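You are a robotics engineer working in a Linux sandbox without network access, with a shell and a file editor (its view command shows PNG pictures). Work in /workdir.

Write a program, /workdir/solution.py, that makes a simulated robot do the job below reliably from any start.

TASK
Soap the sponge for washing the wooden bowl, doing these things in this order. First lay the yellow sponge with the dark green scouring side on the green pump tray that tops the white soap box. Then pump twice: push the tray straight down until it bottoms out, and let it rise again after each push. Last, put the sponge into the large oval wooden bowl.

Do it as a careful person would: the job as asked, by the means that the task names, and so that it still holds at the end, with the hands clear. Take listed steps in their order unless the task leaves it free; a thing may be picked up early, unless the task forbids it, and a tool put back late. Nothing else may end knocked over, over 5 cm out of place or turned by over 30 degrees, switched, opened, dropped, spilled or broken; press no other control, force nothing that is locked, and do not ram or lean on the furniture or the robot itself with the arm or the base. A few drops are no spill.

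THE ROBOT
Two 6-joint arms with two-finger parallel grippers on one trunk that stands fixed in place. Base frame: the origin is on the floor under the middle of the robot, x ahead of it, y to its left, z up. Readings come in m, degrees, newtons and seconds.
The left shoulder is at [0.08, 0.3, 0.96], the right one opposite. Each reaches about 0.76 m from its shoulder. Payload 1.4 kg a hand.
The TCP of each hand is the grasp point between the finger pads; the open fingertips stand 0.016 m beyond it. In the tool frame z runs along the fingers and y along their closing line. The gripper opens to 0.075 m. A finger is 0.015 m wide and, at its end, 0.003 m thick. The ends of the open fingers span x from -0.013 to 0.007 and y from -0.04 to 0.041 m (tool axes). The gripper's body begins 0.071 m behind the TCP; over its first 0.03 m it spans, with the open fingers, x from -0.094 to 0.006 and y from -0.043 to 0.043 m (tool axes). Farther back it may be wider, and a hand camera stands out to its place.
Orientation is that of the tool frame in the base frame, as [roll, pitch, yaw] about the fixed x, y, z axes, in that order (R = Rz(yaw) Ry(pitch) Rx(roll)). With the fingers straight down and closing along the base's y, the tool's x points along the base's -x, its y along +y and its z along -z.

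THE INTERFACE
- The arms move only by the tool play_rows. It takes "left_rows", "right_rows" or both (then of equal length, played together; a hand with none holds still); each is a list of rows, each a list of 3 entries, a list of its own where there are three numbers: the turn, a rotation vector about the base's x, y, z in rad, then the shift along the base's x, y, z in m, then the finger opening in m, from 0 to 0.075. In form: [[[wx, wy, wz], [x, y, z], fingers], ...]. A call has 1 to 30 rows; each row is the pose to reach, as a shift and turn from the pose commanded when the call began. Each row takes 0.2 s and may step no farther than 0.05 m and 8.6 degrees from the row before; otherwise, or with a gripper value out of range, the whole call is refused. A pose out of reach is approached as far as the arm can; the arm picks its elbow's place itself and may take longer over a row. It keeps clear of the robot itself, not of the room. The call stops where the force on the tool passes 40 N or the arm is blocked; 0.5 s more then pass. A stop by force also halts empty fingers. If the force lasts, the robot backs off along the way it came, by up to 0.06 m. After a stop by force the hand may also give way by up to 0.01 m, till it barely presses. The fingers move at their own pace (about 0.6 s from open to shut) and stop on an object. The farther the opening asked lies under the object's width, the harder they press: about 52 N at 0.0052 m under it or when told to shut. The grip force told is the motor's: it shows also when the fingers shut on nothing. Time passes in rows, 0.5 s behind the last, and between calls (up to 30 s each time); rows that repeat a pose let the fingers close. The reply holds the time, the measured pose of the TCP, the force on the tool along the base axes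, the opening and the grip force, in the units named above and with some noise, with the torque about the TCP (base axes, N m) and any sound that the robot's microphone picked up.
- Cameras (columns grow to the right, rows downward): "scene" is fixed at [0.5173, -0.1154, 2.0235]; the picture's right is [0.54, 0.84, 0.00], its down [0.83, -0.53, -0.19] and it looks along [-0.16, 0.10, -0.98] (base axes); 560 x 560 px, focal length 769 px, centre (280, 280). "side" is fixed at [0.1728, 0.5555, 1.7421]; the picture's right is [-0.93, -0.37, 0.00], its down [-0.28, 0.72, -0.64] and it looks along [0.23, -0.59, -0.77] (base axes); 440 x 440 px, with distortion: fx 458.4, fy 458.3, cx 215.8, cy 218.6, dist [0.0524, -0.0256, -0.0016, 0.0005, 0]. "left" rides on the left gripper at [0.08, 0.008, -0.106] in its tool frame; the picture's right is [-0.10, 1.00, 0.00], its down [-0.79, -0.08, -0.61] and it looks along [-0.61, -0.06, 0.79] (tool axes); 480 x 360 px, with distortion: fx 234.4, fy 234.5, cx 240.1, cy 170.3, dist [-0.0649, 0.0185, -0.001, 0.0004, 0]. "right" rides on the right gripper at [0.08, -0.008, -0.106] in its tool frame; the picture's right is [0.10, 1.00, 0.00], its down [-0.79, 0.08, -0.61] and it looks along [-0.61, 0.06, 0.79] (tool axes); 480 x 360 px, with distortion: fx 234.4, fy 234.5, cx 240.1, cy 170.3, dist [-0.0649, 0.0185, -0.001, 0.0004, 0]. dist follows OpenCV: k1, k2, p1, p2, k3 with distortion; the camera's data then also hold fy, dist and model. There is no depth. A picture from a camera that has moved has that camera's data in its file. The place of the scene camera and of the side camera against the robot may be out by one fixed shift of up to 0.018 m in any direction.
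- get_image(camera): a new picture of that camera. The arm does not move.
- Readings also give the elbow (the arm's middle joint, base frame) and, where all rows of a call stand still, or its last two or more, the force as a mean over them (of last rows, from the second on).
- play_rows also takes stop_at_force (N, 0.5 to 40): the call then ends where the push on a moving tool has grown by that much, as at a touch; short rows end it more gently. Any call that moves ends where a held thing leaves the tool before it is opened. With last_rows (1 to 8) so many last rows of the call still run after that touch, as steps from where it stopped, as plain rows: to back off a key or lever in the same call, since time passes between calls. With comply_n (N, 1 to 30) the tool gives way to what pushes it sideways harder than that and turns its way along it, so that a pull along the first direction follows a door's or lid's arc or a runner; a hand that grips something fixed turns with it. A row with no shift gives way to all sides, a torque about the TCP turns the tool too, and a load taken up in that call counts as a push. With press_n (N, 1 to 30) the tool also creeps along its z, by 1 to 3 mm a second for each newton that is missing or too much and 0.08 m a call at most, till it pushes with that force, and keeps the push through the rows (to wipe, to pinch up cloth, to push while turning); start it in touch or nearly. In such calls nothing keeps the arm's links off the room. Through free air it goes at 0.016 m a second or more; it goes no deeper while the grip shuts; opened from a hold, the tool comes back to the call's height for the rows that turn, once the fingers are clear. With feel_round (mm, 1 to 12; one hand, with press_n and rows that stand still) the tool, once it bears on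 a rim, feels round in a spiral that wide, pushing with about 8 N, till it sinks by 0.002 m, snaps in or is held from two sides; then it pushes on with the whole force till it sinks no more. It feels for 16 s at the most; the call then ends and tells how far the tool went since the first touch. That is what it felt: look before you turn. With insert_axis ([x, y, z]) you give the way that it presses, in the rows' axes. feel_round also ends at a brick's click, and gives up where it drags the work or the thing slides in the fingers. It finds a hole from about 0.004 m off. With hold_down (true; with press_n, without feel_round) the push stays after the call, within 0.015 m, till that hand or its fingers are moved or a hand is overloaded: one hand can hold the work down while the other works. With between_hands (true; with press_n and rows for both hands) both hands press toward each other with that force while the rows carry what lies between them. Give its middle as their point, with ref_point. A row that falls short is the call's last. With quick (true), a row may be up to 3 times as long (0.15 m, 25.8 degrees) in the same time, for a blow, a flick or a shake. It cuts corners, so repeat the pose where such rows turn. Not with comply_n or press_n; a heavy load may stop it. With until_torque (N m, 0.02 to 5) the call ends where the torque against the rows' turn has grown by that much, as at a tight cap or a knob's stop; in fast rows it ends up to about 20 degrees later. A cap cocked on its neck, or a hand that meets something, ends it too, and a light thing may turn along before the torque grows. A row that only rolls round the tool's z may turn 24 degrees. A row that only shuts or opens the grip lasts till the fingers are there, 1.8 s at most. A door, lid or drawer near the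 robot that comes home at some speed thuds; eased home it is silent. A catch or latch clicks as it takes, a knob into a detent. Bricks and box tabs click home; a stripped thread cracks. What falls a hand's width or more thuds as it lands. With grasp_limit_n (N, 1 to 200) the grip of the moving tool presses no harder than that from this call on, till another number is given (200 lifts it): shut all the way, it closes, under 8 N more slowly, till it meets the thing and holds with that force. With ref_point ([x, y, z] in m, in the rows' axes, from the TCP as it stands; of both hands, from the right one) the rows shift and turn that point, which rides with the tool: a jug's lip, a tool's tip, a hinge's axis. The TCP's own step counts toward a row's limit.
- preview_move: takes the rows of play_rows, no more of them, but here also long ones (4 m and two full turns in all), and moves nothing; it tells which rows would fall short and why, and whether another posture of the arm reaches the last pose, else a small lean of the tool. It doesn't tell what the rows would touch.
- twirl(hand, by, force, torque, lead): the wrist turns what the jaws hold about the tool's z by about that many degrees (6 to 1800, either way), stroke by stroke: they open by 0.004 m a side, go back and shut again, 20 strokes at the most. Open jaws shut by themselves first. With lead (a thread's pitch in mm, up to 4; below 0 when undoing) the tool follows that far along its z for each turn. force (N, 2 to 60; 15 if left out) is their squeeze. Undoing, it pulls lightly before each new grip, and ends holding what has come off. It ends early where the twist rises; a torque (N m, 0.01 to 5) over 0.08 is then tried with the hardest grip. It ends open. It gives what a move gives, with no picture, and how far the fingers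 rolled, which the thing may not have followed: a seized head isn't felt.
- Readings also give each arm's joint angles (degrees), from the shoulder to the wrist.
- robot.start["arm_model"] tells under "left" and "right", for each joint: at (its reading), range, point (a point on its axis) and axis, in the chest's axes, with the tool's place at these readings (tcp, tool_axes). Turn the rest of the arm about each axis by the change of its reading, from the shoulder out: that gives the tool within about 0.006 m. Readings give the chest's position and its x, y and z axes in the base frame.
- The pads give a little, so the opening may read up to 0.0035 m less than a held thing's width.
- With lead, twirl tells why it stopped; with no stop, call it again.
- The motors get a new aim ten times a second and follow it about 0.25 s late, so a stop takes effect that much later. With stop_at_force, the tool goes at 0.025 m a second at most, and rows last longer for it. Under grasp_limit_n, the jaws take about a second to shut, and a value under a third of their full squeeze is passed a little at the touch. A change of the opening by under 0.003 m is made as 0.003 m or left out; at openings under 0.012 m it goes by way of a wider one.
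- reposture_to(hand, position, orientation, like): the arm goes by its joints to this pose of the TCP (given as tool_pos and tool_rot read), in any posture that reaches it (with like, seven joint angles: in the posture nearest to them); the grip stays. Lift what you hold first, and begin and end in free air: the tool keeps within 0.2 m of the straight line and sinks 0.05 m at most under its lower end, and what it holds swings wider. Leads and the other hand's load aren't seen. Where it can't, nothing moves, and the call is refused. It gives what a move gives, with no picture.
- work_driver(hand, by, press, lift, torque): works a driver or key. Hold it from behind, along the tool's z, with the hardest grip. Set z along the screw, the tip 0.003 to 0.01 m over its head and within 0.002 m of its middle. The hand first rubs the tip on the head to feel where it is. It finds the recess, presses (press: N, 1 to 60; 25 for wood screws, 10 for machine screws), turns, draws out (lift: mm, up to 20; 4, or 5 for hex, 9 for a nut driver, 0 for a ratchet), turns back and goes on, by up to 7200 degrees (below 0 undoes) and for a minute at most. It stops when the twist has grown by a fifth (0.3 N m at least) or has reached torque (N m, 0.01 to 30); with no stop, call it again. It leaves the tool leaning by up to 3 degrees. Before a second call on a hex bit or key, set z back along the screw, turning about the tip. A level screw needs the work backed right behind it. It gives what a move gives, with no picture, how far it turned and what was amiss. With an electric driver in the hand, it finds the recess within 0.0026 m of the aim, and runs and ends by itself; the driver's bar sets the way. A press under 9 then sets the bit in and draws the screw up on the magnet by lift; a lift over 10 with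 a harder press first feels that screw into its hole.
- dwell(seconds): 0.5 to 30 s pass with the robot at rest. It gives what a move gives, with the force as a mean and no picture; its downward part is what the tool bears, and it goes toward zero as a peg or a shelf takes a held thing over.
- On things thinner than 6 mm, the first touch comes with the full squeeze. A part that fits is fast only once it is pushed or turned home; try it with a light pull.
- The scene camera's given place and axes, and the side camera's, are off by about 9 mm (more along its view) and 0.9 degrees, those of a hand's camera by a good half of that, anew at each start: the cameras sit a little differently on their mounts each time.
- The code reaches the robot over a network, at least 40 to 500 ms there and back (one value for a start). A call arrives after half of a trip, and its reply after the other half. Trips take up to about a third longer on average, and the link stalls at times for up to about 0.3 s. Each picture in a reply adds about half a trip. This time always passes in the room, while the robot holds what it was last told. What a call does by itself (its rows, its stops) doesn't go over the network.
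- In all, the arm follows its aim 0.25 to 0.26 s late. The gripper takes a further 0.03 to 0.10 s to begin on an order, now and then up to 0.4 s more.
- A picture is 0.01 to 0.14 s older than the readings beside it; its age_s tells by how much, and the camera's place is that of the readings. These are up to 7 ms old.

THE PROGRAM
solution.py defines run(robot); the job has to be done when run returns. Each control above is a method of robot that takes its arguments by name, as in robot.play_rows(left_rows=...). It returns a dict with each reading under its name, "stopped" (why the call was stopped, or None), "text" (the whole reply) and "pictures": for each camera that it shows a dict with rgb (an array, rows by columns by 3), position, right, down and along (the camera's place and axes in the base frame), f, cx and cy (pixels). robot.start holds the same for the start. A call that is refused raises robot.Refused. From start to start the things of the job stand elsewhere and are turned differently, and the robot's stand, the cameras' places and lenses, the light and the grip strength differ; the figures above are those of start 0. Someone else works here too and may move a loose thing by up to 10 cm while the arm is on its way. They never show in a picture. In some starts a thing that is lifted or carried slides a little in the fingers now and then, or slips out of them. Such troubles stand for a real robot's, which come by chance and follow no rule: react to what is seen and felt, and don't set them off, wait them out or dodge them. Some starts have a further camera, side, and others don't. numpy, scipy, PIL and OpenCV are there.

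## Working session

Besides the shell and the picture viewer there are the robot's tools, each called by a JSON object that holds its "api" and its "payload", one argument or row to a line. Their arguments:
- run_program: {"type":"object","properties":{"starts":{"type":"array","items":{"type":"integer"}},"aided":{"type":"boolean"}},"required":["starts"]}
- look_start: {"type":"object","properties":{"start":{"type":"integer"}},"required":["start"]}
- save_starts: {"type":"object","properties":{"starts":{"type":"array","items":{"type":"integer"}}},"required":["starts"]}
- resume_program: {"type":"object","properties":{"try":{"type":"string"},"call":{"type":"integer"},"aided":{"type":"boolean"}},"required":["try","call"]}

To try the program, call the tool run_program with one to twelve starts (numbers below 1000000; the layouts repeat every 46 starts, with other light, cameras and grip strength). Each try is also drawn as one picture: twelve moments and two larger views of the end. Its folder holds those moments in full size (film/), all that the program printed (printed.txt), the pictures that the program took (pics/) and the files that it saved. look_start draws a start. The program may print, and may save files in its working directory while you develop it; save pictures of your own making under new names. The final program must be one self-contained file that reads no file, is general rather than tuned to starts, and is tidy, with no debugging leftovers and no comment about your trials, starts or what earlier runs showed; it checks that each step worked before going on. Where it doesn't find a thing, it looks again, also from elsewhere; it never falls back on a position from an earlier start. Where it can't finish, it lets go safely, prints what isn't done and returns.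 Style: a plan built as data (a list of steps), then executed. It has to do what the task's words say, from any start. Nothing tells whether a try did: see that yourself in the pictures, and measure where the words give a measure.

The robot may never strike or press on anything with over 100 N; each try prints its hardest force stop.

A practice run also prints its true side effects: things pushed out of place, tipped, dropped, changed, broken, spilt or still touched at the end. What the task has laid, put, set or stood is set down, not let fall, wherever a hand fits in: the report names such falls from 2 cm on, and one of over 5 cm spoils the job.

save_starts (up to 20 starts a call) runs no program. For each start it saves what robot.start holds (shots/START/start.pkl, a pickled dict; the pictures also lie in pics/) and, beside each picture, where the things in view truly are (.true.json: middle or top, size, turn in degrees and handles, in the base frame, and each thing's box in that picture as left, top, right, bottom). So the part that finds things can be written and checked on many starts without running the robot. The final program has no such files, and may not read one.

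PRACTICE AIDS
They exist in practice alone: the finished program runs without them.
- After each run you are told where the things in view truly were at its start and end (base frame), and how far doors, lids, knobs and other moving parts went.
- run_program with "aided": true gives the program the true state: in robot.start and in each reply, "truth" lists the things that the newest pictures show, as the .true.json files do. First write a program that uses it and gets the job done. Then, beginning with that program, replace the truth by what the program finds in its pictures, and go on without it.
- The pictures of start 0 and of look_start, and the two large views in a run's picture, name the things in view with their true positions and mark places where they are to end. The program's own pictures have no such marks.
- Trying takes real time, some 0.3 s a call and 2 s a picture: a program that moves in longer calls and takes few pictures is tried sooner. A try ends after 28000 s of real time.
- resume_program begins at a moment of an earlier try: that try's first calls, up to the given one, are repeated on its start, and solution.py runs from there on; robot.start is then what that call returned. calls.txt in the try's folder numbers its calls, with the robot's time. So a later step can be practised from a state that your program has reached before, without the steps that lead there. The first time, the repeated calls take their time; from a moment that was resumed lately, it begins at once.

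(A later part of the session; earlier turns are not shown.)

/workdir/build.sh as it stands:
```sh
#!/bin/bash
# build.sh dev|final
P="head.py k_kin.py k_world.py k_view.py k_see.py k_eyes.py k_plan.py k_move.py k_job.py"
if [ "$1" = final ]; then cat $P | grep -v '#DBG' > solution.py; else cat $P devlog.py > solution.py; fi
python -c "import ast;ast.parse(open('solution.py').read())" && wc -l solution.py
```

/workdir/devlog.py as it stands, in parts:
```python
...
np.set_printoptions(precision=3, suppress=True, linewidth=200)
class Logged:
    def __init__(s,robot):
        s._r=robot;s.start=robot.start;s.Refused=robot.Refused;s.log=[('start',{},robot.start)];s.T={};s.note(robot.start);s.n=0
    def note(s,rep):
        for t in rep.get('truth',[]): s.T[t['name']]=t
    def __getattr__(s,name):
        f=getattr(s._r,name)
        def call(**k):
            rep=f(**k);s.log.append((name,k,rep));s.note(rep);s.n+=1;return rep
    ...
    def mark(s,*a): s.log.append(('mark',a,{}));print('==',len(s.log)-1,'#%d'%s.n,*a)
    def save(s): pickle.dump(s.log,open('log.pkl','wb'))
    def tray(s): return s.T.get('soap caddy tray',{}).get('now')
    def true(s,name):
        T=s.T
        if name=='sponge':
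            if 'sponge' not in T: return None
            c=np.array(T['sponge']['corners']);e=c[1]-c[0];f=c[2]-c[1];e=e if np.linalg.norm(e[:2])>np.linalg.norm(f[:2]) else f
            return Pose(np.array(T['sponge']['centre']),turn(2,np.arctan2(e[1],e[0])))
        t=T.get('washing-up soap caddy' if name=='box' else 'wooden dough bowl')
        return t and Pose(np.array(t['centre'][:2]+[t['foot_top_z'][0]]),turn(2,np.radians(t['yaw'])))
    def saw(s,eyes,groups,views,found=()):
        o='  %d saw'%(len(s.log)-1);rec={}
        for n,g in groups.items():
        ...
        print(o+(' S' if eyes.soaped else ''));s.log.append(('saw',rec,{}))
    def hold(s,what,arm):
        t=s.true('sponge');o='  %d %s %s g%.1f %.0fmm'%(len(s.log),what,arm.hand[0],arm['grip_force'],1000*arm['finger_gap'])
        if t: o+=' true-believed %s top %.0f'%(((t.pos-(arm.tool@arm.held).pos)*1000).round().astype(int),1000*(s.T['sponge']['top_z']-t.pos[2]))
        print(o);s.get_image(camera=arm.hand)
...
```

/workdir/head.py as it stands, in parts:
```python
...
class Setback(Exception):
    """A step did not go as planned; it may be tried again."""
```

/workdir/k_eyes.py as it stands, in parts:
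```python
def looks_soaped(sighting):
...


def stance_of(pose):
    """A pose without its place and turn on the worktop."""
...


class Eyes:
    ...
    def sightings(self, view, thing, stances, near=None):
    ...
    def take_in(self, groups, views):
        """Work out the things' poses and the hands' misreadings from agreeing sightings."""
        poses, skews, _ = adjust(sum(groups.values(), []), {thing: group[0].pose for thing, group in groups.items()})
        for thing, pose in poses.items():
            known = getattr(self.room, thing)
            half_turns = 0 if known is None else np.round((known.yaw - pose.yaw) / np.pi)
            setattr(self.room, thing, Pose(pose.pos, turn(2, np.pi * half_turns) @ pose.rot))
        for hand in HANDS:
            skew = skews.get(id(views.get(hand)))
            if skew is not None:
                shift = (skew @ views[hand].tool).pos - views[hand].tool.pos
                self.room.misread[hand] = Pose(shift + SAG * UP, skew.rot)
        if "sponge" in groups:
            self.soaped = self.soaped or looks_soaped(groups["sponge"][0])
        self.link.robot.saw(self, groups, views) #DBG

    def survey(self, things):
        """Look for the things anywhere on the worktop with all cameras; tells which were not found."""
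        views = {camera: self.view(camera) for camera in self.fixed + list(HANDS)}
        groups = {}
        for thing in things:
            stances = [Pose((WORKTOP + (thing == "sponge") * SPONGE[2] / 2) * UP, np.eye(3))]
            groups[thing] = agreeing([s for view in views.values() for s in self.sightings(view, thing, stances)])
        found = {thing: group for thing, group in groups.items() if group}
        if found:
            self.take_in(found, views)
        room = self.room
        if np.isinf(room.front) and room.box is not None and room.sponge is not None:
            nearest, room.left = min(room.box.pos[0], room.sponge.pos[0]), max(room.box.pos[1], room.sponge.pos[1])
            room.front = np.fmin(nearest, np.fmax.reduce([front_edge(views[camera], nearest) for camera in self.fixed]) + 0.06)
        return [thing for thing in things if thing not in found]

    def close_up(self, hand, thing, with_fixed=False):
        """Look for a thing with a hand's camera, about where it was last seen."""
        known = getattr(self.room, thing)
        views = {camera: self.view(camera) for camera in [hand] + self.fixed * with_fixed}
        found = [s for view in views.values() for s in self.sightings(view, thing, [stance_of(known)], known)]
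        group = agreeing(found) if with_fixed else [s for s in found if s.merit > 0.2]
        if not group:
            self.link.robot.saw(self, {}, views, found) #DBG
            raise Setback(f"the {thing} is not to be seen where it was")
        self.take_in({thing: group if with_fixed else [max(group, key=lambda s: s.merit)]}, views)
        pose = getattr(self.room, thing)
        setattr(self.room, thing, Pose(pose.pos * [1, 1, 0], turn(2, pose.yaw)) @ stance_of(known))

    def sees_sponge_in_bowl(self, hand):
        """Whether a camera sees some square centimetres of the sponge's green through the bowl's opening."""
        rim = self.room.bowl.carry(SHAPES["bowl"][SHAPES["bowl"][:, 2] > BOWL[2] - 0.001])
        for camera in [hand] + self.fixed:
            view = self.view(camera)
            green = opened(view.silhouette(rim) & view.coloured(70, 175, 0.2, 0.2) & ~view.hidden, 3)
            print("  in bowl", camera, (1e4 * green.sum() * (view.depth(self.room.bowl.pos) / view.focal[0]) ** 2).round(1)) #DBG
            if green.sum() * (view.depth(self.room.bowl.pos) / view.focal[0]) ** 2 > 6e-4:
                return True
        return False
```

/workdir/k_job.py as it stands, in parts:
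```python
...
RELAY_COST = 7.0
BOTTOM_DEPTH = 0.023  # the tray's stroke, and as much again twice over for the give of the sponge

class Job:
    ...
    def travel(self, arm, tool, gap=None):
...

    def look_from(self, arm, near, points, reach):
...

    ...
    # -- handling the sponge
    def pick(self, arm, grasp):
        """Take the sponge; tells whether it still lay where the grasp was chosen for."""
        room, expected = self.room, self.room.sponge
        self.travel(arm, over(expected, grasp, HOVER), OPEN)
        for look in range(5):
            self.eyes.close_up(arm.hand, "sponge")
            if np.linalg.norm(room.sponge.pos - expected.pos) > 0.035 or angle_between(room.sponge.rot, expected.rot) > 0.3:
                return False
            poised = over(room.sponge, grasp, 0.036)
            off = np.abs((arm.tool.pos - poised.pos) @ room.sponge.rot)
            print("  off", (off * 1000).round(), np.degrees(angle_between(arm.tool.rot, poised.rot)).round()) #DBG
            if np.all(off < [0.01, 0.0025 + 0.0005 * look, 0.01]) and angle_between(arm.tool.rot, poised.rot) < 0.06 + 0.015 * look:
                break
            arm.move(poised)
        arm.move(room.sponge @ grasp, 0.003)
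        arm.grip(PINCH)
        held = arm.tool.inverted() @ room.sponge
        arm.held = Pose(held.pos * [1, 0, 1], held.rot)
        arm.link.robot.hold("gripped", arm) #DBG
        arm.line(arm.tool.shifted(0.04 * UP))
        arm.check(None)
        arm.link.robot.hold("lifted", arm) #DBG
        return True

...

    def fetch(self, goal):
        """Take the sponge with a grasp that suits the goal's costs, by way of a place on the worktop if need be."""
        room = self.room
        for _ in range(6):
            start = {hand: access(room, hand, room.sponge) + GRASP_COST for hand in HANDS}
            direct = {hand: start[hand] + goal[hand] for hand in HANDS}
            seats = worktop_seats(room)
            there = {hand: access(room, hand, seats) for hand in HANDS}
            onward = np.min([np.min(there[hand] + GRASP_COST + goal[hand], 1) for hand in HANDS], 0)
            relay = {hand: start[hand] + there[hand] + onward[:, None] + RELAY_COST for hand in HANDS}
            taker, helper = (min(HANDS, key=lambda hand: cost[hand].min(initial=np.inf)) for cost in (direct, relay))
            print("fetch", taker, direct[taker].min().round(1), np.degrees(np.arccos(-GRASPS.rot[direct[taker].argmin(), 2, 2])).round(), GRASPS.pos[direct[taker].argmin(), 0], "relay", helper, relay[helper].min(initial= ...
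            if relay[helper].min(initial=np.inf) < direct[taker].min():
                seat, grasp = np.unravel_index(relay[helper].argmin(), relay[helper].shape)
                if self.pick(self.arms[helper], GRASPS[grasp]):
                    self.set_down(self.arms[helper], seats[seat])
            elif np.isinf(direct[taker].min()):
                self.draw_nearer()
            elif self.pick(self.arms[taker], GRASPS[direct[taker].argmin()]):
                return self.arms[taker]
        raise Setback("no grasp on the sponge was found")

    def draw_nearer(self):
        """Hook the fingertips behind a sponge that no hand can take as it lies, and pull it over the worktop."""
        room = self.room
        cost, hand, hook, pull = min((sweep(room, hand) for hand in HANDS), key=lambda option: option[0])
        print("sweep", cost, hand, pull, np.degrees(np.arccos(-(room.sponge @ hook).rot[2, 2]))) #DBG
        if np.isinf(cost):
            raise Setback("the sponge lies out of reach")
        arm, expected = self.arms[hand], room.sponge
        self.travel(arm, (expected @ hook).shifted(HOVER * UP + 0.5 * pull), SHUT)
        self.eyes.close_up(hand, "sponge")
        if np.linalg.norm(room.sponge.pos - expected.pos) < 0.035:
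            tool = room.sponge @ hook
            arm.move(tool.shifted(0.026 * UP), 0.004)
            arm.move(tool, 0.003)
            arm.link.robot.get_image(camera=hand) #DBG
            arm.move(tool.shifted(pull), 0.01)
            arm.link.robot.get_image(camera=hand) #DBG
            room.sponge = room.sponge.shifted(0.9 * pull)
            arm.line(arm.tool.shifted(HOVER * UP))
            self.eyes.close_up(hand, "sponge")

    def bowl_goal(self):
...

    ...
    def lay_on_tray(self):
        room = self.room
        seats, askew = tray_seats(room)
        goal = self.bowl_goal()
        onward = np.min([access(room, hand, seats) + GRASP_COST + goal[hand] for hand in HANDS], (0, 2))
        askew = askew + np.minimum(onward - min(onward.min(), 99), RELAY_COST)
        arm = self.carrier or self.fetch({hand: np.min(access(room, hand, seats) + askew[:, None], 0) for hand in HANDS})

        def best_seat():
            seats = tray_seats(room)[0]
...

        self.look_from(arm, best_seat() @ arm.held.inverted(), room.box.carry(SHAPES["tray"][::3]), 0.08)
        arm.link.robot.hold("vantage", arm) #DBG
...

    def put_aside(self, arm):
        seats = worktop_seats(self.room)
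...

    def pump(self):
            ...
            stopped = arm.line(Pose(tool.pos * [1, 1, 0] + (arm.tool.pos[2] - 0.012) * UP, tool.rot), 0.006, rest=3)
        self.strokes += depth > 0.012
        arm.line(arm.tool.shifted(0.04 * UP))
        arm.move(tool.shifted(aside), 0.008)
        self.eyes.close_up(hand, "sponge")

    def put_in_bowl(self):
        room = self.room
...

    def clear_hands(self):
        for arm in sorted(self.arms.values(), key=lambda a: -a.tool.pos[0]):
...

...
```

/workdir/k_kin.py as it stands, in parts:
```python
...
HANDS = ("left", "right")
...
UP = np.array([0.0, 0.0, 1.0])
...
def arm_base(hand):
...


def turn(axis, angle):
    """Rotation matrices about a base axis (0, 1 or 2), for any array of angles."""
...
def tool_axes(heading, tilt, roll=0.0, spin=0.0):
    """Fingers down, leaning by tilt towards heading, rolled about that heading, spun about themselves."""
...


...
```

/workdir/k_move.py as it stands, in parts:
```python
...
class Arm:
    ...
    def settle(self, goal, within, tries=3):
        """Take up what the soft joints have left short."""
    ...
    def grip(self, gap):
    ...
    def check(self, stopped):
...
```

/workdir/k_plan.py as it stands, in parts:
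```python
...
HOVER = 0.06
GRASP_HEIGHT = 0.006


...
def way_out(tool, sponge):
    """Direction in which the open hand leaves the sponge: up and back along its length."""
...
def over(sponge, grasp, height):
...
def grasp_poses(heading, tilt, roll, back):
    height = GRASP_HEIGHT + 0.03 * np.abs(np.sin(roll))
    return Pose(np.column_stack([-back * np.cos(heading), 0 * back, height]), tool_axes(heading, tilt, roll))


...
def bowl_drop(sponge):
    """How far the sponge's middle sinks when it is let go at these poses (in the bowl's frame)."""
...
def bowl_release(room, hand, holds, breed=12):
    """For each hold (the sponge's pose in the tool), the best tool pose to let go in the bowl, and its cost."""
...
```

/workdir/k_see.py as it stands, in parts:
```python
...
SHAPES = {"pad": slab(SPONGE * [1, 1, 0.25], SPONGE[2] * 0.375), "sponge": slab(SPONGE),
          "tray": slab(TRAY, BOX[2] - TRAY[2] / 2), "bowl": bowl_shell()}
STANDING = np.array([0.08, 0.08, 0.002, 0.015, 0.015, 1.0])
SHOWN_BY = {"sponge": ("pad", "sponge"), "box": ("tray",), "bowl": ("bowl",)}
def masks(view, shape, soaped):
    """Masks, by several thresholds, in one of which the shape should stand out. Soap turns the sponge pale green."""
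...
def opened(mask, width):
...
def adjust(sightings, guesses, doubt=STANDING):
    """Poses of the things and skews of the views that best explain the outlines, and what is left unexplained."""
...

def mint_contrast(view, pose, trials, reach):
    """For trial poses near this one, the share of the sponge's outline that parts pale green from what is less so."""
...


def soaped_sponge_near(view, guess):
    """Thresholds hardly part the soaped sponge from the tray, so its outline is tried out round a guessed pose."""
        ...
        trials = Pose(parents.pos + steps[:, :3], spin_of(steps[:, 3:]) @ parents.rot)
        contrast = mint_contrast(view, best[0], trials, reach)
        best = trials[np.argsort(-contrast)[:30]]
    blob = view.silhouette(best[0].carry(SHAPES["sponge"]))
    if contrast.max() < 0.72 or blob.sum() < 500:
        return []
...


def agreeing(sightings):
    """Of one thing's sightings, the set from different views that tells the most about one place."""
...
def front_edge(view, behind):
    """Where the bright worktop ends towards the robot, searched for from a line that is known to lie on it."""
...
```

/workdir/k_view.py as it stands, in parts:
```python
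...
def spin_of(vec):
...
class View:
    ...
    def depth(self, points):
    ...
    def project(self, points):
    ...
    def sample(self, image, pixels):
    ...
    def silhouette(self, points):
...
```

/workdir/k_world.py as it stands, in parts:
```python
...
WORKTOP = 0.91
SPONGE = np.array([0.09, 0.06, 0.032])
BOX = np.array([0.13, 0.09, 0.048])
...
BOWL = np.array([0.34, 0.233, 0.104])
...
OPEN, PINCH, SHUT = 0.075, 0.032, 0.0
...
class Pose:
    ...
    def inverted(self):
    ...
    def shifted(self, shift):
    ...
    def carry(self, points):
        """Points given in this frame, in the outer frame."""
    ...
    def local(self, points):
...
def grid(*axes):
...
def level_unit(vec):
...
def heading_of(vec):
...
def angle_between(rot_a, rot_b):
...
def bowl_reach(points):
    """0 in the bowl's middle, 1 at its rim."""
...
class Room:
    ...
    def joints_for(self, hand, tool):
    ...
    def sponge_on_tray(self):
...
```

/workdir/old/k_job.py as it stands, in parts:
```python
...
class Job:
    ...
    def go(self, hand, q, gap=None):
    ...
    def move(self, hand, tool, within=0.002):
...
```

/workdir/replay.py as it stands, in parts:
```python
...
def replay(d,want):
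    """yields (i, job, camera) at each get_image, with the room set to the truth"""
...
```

View /workdir/view/a.png

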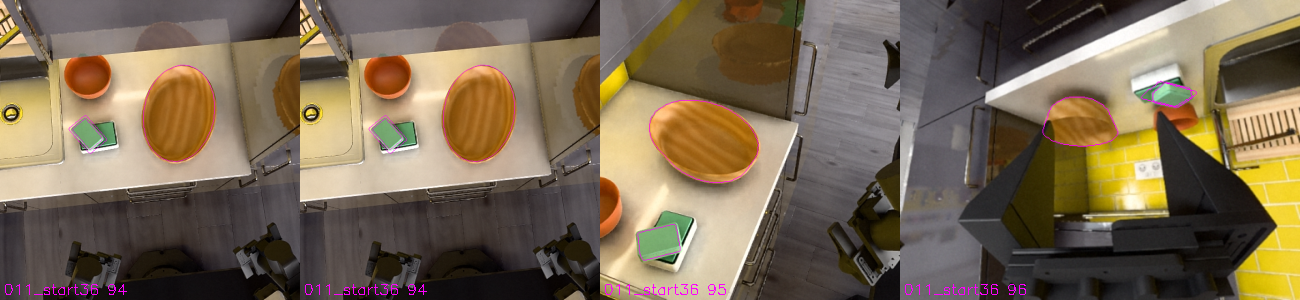

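```bash
cd /workdir && mkdir -p old/v11 && cp k_*.py devlog.py old/v11/ && python - <<'E'
import re
def sub(f,a,b,n=1):
    s=open(f).read();assert s.count(a)>=1,(f,a);open(f,'w').write(s.replace(a,b) if n==0 else s.replace(a,b,n))

# ---- k_see
s=open('k_see.py').read()
a=s.index('def mint_contrast');b=s.index('def soaped_sponge_near')
s=s[:a]+'''def contrast(view, likeness, pixels, across):
    """How clearly each of these outline pixels parts a thing's colours from others; NaN where it cannot be seen."""
    inside, outside = (view.sample(likeness, pixels + side * across) for side in (-1, 1))
    seen = np.all((pixels > 0) & (pixels < view.val.shape[::-1]), -1)
    seen &= (view.sample(view.hidden.astype(np.float32), pixels + across) == 0) | ((inside > 0.3) & ~view.carried.any())
    return np.where(seen, np.clip((inside - outside) / 0.15, -1, 1) * np.minimum(inside / 0.45, 1), np.nan)


NUDGES = np.column_stack(grid(*[np.arange(-0.012, 0.0121, 0.0015)] * 3))


def nudge(view, shape, soaped, pose):
    """The small shift that lays the shape's outline best on the picture, and the share of the outline that then fits."""
    likeness = view.mint if soaped and shape == "sponge" else np.mean(masks(view, shape, False), 0, dtype=np.float32)
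    rim, normal = view.rim(pose.carry(SHAPES[shape]), 200)
    across = normal * np.minimum(0.003 * view.focal[0] / np.maximum(view.depth(rim), 0.02), 15)[:, None]
    seen = np.isfinite(contrast(view, likeness, view.project(rim)[None], across)[0]) & (view.depth(rim) > 0.02)
    if seen.sum() < 12:
        return np.zeros(3), 0.0
    fits = np.nan_to_num(contrast(view, likeness, view.project(rim[seen] + NUDGES[:, None]), across[seen]), nan=0.4).mean(1)
    weights = np.exp(fits / 0.03 - np.sum((NUDGES / 0.008) ** 2, 1))
    return weights @ NUDGES / weights.sum(), fits.max()


'''+s[b:]
s=s.replace('''        contrast = mint_contrast(view, best[0], trials, reach)
        best = trials[np.argsort(-contrast)[:30]]''','''        rim, normal = view.rim(best[0].carry(SHAPES["sponge"]), 60)
        pixels = view.project(trials.carry(best[0].local(rim)))
        fits = np.nan_to_num(contrast(view, view.mint, pixels, reach * normal), nan=0.5).mean(1)
        best = trials[np.argsort(-fits)[:30]]''')
s=s.replace('contrast.max()','fits.max()')
open('k_see.py','w').write(s)

# ---- k_eyes
sub('k_eyes.py','''    def sees_sponge_in_bowl''','''    def glance(self, hand, thing):
        """Whether a hand's camera still sees the thing about where it should be; the hand's misreading takes up the rest."""
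        view, tool = self.view(hand), self.arms[hand].tool
        shift, fit = nudge(view, SHOWN_BY[thing][-1], self.soaped, view.tool @ tool.inverted() @ getattr(self.room, thing))
        self.link.robot.glanced(self, hand, thing, view, shift, fit) #DBG
        if fit > 0.6:
            self.room.misread[hand] = self.room.misread[hand].shifted(shift)
        return fit > 0.6

    def sees_sponge_in_bowl''')
E
cat >> devlog.py <<'E'
E
python - <<'E'
s=open('/workdir/devlog.py').read()
s=s.replace("    def hold(s,what,arm):","""    def glanced(s,eyes,hand,thing,view,shift,fit):
        p=(view.tool@eyes.arms[hand].tool.inverted()@getattr(eyes.room,thing)).shifted(shift)
        print('  %d glance %s %.2f %s'%(len(s.log)-1,thing,fit,(shift@getattr(eyes.room,thing).rot*1000).round().astype(int)))
        s.log.append(('saw',{thing:[(hand,fit,view.project(view.rim(p.carry(SHAPES[SHOWN_BY[thing][-1]]))[0]))]},{}))
    def hold(s,what,arm):""")
open('/workdir/devlog.py','w').write(s)
E
./build.sh dev; cat > t.py <<'E'
exec(open('replay.py').read())
import itertools
for d,idx,th in(('010_start0',40,'box'),('011_start2',51,'box'),('011_start18',36,'box'),('011_start36',38,'box'),('011_start12',54,'box'),('010_start0',104,'bowl'),('011_start2',114,'bowl'),('011_start18',128,'bowl')):
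  for i,job,cam,L in replay(d,lambda i,L:i>=idx):
    r=job.room;arm=job.arms[cam]
    mis=[x[1]['mis'] for x in L[:i] if x[0]=='saw' and 'mis' in x[1] and th in x[1]][-1]
    r.misread[cam]=Pose(mis[1],spin_of(np.radians(mis[2])))
    arm.held=arm.tool.inverted()@r.sponge
    pose=Pose(mis[4][th][0],getattr(r,th).rot)
    v=job.eyes.view(cam);o=[]
    t0=time.time();sh,f=nudge(v,SHOWN_BY[th][-1],False,v.tool@arm.tool.inverted()@pose);t1=time.time()
    for D in (0.03,0.05):
      o.append([round(float(nudge(v,SHOWN_BY[th][-1],False,v.tool@arm.tool.inverted()@pose.shifted(D*np.array([np.cos(a),np.sin(a),0])))[1]),2) for a in np.arange(8)*np.pi/4])
    print(d,i,th,(sh*1000).round(),round(float(f),2),round(t1-t0,2),o)
    break
E
OMP_NUM_THREADS=1 python t.py
```

```text
1379 solution.py
010_start0 40 box [-2.  1.  0.] 1.0 0.06 [[0.66, 0.0, 0.89, 0.83, 0.18, 0.72, 0.77, 0.26], [0.33, 0.0, 0.84, 0.1, 0.12, 0.71, 0.71, 0.18]]
011_start2 51 box [ 2.  2. -3.] 1.0 0.07 [[0.75, 1.0, 0.63, 0.49, 0.56, 0.74, 0.41, 0.52], [0.23, 0.0, 0.29, 0.33, 0.22, 0.68, 0.16, 0.32]]
011_start18 36 box [ 7. -2. -5.] 0.95 0.09 [[1.0, 0.67, 0.48, 0.47, 0.57, 0.71, 0.55, 0.8], [0.81, 0.51, 0.3, 0.27, 0.39, 0.3, 0.32, 0.6]]
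011_start36 38 box [ 3. -1. -2.] 1.0 0.1 [[0.87, 0.96, 0.6, 0.53, 0.76, 0.48, 0.63, 0.92], [0.94, 0.42, 0.54, 0.24, 0.69, 0.24, 0.52, 0.42]]
011_start12 54 box [-6. -2.  4.] 0.27 0.06 [[0.29, 0.21, 0.21, 0.26, 0.79, 0.43, 0.4, 0.4], [0.18, 0.14, 0.18, 0.24, 0.79, 0.85, 0.4, 0.4]]
010_start0 104 bowl [ 6.  7. -7.] 0.85 0.03 [[0.51, 0.85, 0.9, 0.81, 0.65, 0.63, 0.51, 0.48], [0.4, 0.67, 0.0, 0.0, 0.66, 0.52, 0.42, 0.4]]
011_start2 114 bowl [ 8.  5. -0.] 0.84 0.04 [[0.63, 0.75, 0.83, 0.71, 0.73, 0.0, 0.66, 0.43], [0.56, 0.63, 0.81, 0.76, 0.0, 0.0, 0.62, 0.42]]
011_start18 128 bowl [ 5.  4. -4.] 0.74 0.04 [[0.57, 0.57, 0.68, 0.74, 0.56, 0.7, 0.65, 0.45], [0.3, 0.23, 0.45, 0.53, 0.53, 0.0, 1.0, 0.31]]
```

```bash
cd /workdir && python - <<'E'
s=open('k_see.py').read()
a=s.index('def nudge');b=s.index('def soaped_sponge_near')
s=s[:a]+'''def nudge(view, shape, soaped, pose):
    """The small shift that lays the shape's outline best on the picture, and how well it then covers its colours."""
    likeness = view.mint if soaped and shape == "sponge" else np.mean(masks(view, shape, False), 0, dtype=np.float32)
    rim, normal = view.rim(pose.carry(SHAPES[shape]), 200)
    across = normal * np.minimum(0.003 * view.focal[0] / np.maximum(view.depth(rim), 0.02), 15)[:, None]
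    seen = np.isfinite(contrast(view, likeness, view.project(rim)[None], across)[0]) & (view.depth(rim) > 0.02)
    if seen.sum() < 12:
        return np.zeros(3), 0.0
    fits = np.nan_to_num(contrast(view, likeness, view.project(rim[seen] + NUDGES[:, None]), across[seen]), nan=0.4).mean(1)
    weights = np.exp(fits / 0.03 - np.sum((NUDGES / 0.008) ** 2, 1))
    shift = weights @ NUDGES / weights.sum()
    whole = view.silhouette(pose.shifted(shift).carry(SHAPES[shape])) & ~view.hidden
    parts = cv2.connectedComponents(opened((likeness > 0.3) & ~view.hidden, 5))[1]
    blob = np.isin(parts, parts[whole]) & (parts > 0)
    return shift, np.sum(blob & whole) / max(np.sum(blob | whole), 1)


'''+s[b:]
open('k_see.py','w').write(s)
E
./build.sh dev; OMP_NUM_THREADS=1 python t.py
```

```text
1383 solution.py
010_start0 40 box [-2.  1.  0.] 0.89 0.07 [[0.37, 0.0, 0.04, 0.75, 0.33, 0.66, 0.66, 0.3], [0.1, 0.0, 0.01, 0.01, 0.15, 0.61, 0.65, 0.12]]
011_start2 51 box [ 2.  2. -3.] 0.86 0.07 [[0.56, 0.7, 0.51, 0.4, 0.42, 0.42, 0.22, 0.42], [0.0, 0.0, 0.0, 0.16, 0.22, 0.42, 0.11, 0.2]]
011_start18 36 box [ 7. -2. -5.] 0.63 0.09 [[0.58, 0.4, 0.24, 0.28, 0.37, 0.47, 0.35, 0.46], [0.13, 0.19, 0.14, 0.11, 0.13, 0.11, 0.2, 0.35]]
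011_start36 38 box [ 3. -1. -2.] 0.88 0.09 [[0.6, 0.64, 0.45, 0.29, 0.33, 0.27, 0.41, 0.6], [0.08, 0.14, 0.32, 0.19, 0.32, 0.19, 0.26, 0.27]]
011_start12 54 box [-6. -2.  4.] 0.1 0.07 [[0.0, 0.0, 0.0, 0.05, 0.8, 0.38, 0.0, 0.0], [0.0, 0.0, 0.0, 0.1, 0.79, 0.81, 0.0, 0.0]]
010_start0 104 bowl [ 6.  7. -7.] 0.87 0.03 [[0.65, 0.87, 0.75, 0.61, 0.64, 0.69, 0.57, 0.48], [0.13, 0.64, 0.0, 0.0, 0.62, 0.56, 0.56, 0.41]]
011_start2 114 bowl [ 8.  5. -0.] 0.84 0.04 [[0.56, 0.84, 0.83, 0.85, 0.63, 0.0, 0.53, 0.3], [0.24, 0.7, 0.82, 0.83, 0.0, 0.0, 0.26, 0.2]]
011_start18 128 bowl [ 5.  4. -4.] 0.79 0.04 [[0.57, 0.8, 0.83, 0.79, 0.66, 0.47, 0.46, 0.48], [0.17, 0.32, 0.84, 0.83, 0.56, 0.0, 0.38, 0.22]]
```

```bash
cd /workdir && python - <<'E'
def sub(f,a,b):
    s=open(f).read();assert s.count(a)==1,(f,a,s.count(a));open(f,'w').write(s.replace(a,b))
def between(f,a,b,new):
    s=open(f).read();i=s.index(a);j=s.index(b,i);open(f,'w').write(s[:i]+new+s[j:])

between('k_eyes.py','    def survey','    def sees_sponge_in_bowl','''    def survey(self, things):
        """Look for the things anywhere on the worktop with all cameras; tells which were not found."""
        room = self.room
        views = {camera: self.view(camera) for camera in self.fixed + list(HANDS)}
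        rests = WORKTOP + SPONGE[2] / 2 + np.array([0.0] if room.box is None else [0.0, BOX[2]])
        groups = {}
        for thing in things:
            stances = [Pose(height * UP, np.eye(3)) for height in (rests if thing == "sponge" else [WORKTOP])]
            groups[thing] = agreeing([s for view in views.values() for s in self.sightings(view, thing, stances)])
        on_box = False
        if groups.get("sponge"):
            first = groups["sponge"][0]
            pose = adjust(groups["sponge"], {"sponge": first.pose}, STANDING + [0, 0, 0.05, 0, 0, 0])[0]["sponge"]
            on_box = np.abs(rests - pose.pos[2]).argmin()
            first.pose = Pose(np.append(pose.pos[:2], rests[on_box]), pose.rot)
        covered = on_box and not any(s.merit > 0.5 for s in groups.get("box", []))
        if covered:
            groups.pop("box", None)
        found = {thing: group for thing, group in groups.items() if group}
        if found:
            self.take_in(found, views)
        if covered and not room.sponge_on_tray():
            room.box = room.box.shifted((room.sponge.pos - room.box.pos) * [1, 1, 0])
        if np.isinf(room.front) and room.box is not None and room.sponge is not None:
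            nearest, room.left = min(room.box.pos[0], room.sponge.pos[0]), max(room.box.pos[1], room.sponge.pos[1])
            room.front = np.fmin(nearest, np.fmax.reduce([front_edge(views[camera], nearest) for camera in self.fixed]) + 0.06)
        return [thing for thing in groups if thing not in found]

    def close_up(self, thing, *cameras):
        """Look for a thing about where it was last seen; tells how far from there it lies."""
        known = getattr(self.room, thing)
        views = {camera: self.view(camera) for camera in cameras}
        found = [s for view in views.values() for s in self.sightings(view, thing, [stance_of(known)], known)]
        group = agreeing(found)
        if not group:
            self.link.robot.saw(self, {}, views, found) #DBG
            raise Setback(f"the {thing} is not to be seen where it was")
        self.take_in({thing: group}, views)
        pose = getattr(self.room, thing)
        setattr(self.room, thing, Pose(pose.pos * [1, 1, 0], turn(2, pose.yaw)) @ stance_of(known))
        return np.linalg.norm((pose.pos - known.pos)[:2])

    def glance(self, thing, hand):
        """The small shift at which a hand's camera sees the thing, or None if it is not about where it should be."""
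        view, tool = self.view(hand), self.arms[hand].tool
        shift, overlap = nudge(view, SHOWN_BY[thing][-1], self.soaped, view.tool @ tool.inverted() @ getattr(self.room, thing))
        self.link.robot.glanced(self, hand, thing, view, shift, overlap) #DBG
        return shift if overlap > (0.75 if thing == "box" else 0.45) else None

    def bowl_has_stayed(self):
        """Whether the fixed cameras still see the bowl where it was."""
        known = self.room.bowl
        try:
            if self.close_up("bowl", *self.fixed) < 0.025:
                self.room.bowl = known
                return True
        except Setback:
            pass
        return False

''')
sub('k_eyes.py','''self.soaped or looks_soaped(groups["sponge"][0])''','''self.soaped or any(s.merit > 0.6 and looks_soaped(s) for s in groups["sponge"])''')
sub('k_see.py','fits.max() < 0.72','fits.max() < 0.8')
sub('k_plan.py','height = GRASP_HEIGHT + 0.03 * np.abs(np.sin(roll))','height = 0.011 * np.cos(tilt) - 0.005 + 0.03 * np.abs(np.sin(roll))')
sub('k_plan.py','GRASP_HEIGHT = 0.006\n','')

between('k_job.py','    def pick','    def fetch','''    def aim(self, arm, grasp):
        """Lead the open fingertips to either side of the sponge; tells whether it lies where the grasp was chosen for."""
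        room, expected, drift = self.room, self.room.sponge, np.zeros(3)
        self.travel(arm, over(expected, grasp, HOVER), OPEN)
        for look in range(6):
            self.eyes.close_up("sponge", arm.hand)
            if np.linalg.norm(room.sponge.pos - expected.pos) > 0.035 or angle_between(room.sponge.rot, expected.rot) > 0.3:
                return False
            poised, across = over(room.sponge.shifted(drift), grasp, 0.036), room.sponge.rot[:, 1]
            off = np.abs((arm.tool.pos - poised.pos) @ room.sponge.rot)
            print("  off", (off * 1000).round(), np.degrees(angle_between(arm.tool.rot, poised.rot)).round()) #DBG
            if np.all(off < [0.01, 0.003 + 0.0005 * look, 0.01]) and angle_between(arm.tool.rot, poised.rot) < 0.06 + 0.015 * look:
                arm.move(over(room.sponge.shifted(drift), grasp, 0.02), 0.004)
                shift = self.eyes.glance("sponge", arm.hand)
                if shift is not None:
                    drift = across * (across @ shift)
                    poised = over(room.sponge.shifted(drift), grasp, 0.036)
                    print("  lateral %.1f" % (1000 * across @ (arm.tool.pos - poised.pos))) #DBG
                    if abs(across @ (arm.tool.pos - poised.pos)) < 0.005:
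                        break
            arm.move(poised)
        room.sponge = room.sponge.shifted(drift)
        return True

    def pick(self, arm, grasp):
        if not self.aim(arm, grasp):
            return False
        arm.move(self.room.sponge @ grasp, 0.003)
        arm.link.robot.before(arm, self.room.sponge @ grasp) #DBG
        arm.grip(PINCH)
        if arm["grip_force"] < 6:
            arm.link.robot.before(arm, self.room.sponge @ grasp) #DBG
            arm.grip(PINCH - 0.008)
        held = arm.tool.inverted() @ self.room.sponge
        arm.held = Pose(held.pos * [1, 0, 1], held.rot)
        arm.link.robot.hold("gripped", arm) #DBG
        arm.line(arm.tool.shifted(0.04 * UP))
        arm.check(None)
        arm.link.robot.hold("lifted", arm) #DBG
        return True

    def lower(self, arm, seat):
        grasp = arm.held.inverted()
        self.travel(arm, over(seat, grasp, 0.035))
        arm.move((seat @ grasp).shifted(0.007 * UP), 0.003)

    def release(self, arm):
        arm.link.robot.hold("release", arm) #DBG
        arm.held = None
        arm.grip(OPEN)

    def leave(self, arm, seat):
        self.release(arm)
        self.room.sponge = seat
        arm.line(arm.tool.shifted(HOVER * way_out(arm.tool, seat)))
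        self.eyes.close_up("sponge", arm.hand)

    def set_down(self, arm, seat):
        self.lower(arm, seat)
        self.leave(arm, seat)

''')
s=open('k_job.py').read()
s=s.replace('self.eyes.close_up(hand, "sponge")','self.eyes.close_up("sponge", hand)')
open('k_job.py','w').write(s)
between('k_job.py','        self.look_from(arm, best_seat()','    def put_aside','''        for look in range(3):
            self.look_from(arm, best_seat() @ arm.held.inverted(), room.box.carry(SHAPES["tray"][::3]), 0.08)
            arm.link.robot.hold("vantage", arm) #DBG
            confirmed = self.eyes.close_up("box", arm.hand) < 0.015 and look > 0
            seat = best_seat()
            self.lower(arm, seat)
            if confirmed or self.eyes.glance("box", arm.hand) is not None:
                return self.leave(arm, seat)
            arm.check(arm.line(arm.tool.shifted(0.04 * UP)))

''')
sub('k_job.py','''        self.strokes += depth > 0.012
        arm.line(arm.tool.shifted(0.04 * UP))
        arm.move(tool.shifted(aside), 0.008)
        self.eyes.close_up("sponge", hand)
''','''        self.strokes += depth > 0.012
        arm.line(arm.tool.shifted(0.04 * UP))
        arm.move(tool.shifted(aside), 0.008)
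        if self.eyes.close_up("sponge", hand) > 0.03:
            self.strokes -= depth > 0.012
''')
sub('k_job.py','BOTTOM_DEPTH = 0.023 ','BOTTOM_DEPTH = 0.026 ')
between('k_job.py','    def put_in_bowl','    def clear_hands','''    def near_rim(self, arm):
        """The point of the bowl's rim that faces an arm, and the level direction from the arm to the bowl."""
        bowl = self.room.bowl
        out = level_unit(bowl.pos - arm_base(arm.hand))
        return bowl.pos - out / bowl_reach(out @ bowl.rot) + BOWL[2] * UP, out

    def put_in_bowl(self):
        room = self.room
        if not self.carrier and bowl_reach(room.bowl.local(room.sponge.pos)) < 0.9:
            self.in_bowl = True
            return
        arm = self.carrier or self.fetch(self.bowl_goal())
        for look in range(3):
            rim, out = self.near_rim(arm)
            facing = Pose(rim - 0.12 * out, tool_axes(heading_of(out), np.radians(30)))
            self.look_from(arm, facing, room.bowl.carry(SHAPES["bowl"][::5]), 0.1)
            arm.link.robot.hold("vantage", arm) #DBG
            confirmed = self.eyes.close_up("bowl", arm.hand, *self.eyes.fixed) < 0.025 and look > 0
            tools, cost = bowl_release(room, arm.hand, arm.held[None], breed=60)
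            print("bowl", cost.round(1), "drop %.0f" % (1000 * bowl_drop(room.bowl.inverted() @ tools[0] @ arm.held)), np.degrees(room.joints_for(arm.hand, tools[0])[0]).round()) #DBG
            if np.isinf(cost[0]):
                self.put_aside(arm)
                raise Setback("the bowl cannot be reached with this grasp")
            way_back = arm.joints
            self.travel(arm, tools[0])
            arm.settle(tools[0], 0.003)
            if confirmed or self.eyes.bowl_has_stayed():
                break
        else:
            raise Setback("the bowl does not stay where it is")
        self.release(arm)
        room.sponge = None
        arm.go(way_back)
        self.travel(arm, Pose(rim - 0.08 * out + 0.2 * UP, tool_axes(heading_of(out), np.radians(20))))
        self.in_bowl = self.eyes.sees_sponge_in_bowl(arm.hand)
        if not self.in_bowl:
            raise Setback("the sponge is not to be seen in the bowl")

''')
s=open('devlog.py').read()
s=s.replace("class Logged:","""_print=print;TRACE=[]
def print(*a):
    line=' '.join(map(str,a));TRACE.append(line)
    if __name__=='__main__' or (': ' in line and not line.startswith(' ')): _print(line)
class Logged:""")
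s=s.replace("    def save(s): pickle.dump(s.log,open('log.pkl','wb'))","""    def save(s):
        pickle.dump(s.log,open('log.pkl','wb'));open('trace.txt','w').write('\\n'.join(TRACE)+'\\n')
        tr=[t['now'] for _,_,r in s.log for t in r.get('truth',[]) if t['name']=='soap caddy tray'];peaks=[];m=0
        for v in tr+[0]:
            if v>0.0015: m=max(m,v)
            elif m: peaks.append(round(m*1000,1));m=0
        if tr: _print('tray peaks',peaks)
    def before(s,arm,goal):
        t=s.true('sponge')
        print('  %d before g%.1f off %s'%(len(s.log),arm['grip_force'],((arm.tool.pos-goal.pos)@t.rot*1000).round(1) if t else ''),t and t.pos)""")
s=s.replace("if t: o+=' true-believed %s top %.0f'%(((t.pos-(arm.tool@arm.held).pos)*1000).round().astype(int),1000*(s.T['sponge']['top_z']-t.pos[2]))","if t: o+=' true-believed %s top %.0f at %s'%(((t.pos-(arm.tool@arm.held).pos)*1000).round().astype(int),1000*(s.T['sponge']['top_z']-t.pos[2]),t.pos)")
open('devlog.py','w').write(s)
E
./build.sh dev; grep -n "close_up" k_job.py
```

```text
1459 solution.py
44:            self.eyes.close_up("sponge", arm.hand)
94:        self.eyes.close_up("sponge", arm.hand)
131:        self.eyes.close_up("sponge", hand)
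141:            self.eyes.close_up("sponge", hand)
184:            confirmed = self.eyes.close_up("box", arm.hand) < 0.015 and look > 0
208:        self.eyes.close_up("sponge", hand)
225:        if self.eyes.close_up("sponge", hand) > 0.03:
245:            confirmed = self.eyes.close_up("bowl", arm.hand, *self.eyes.fixed) < 0.025 and look > 0
```

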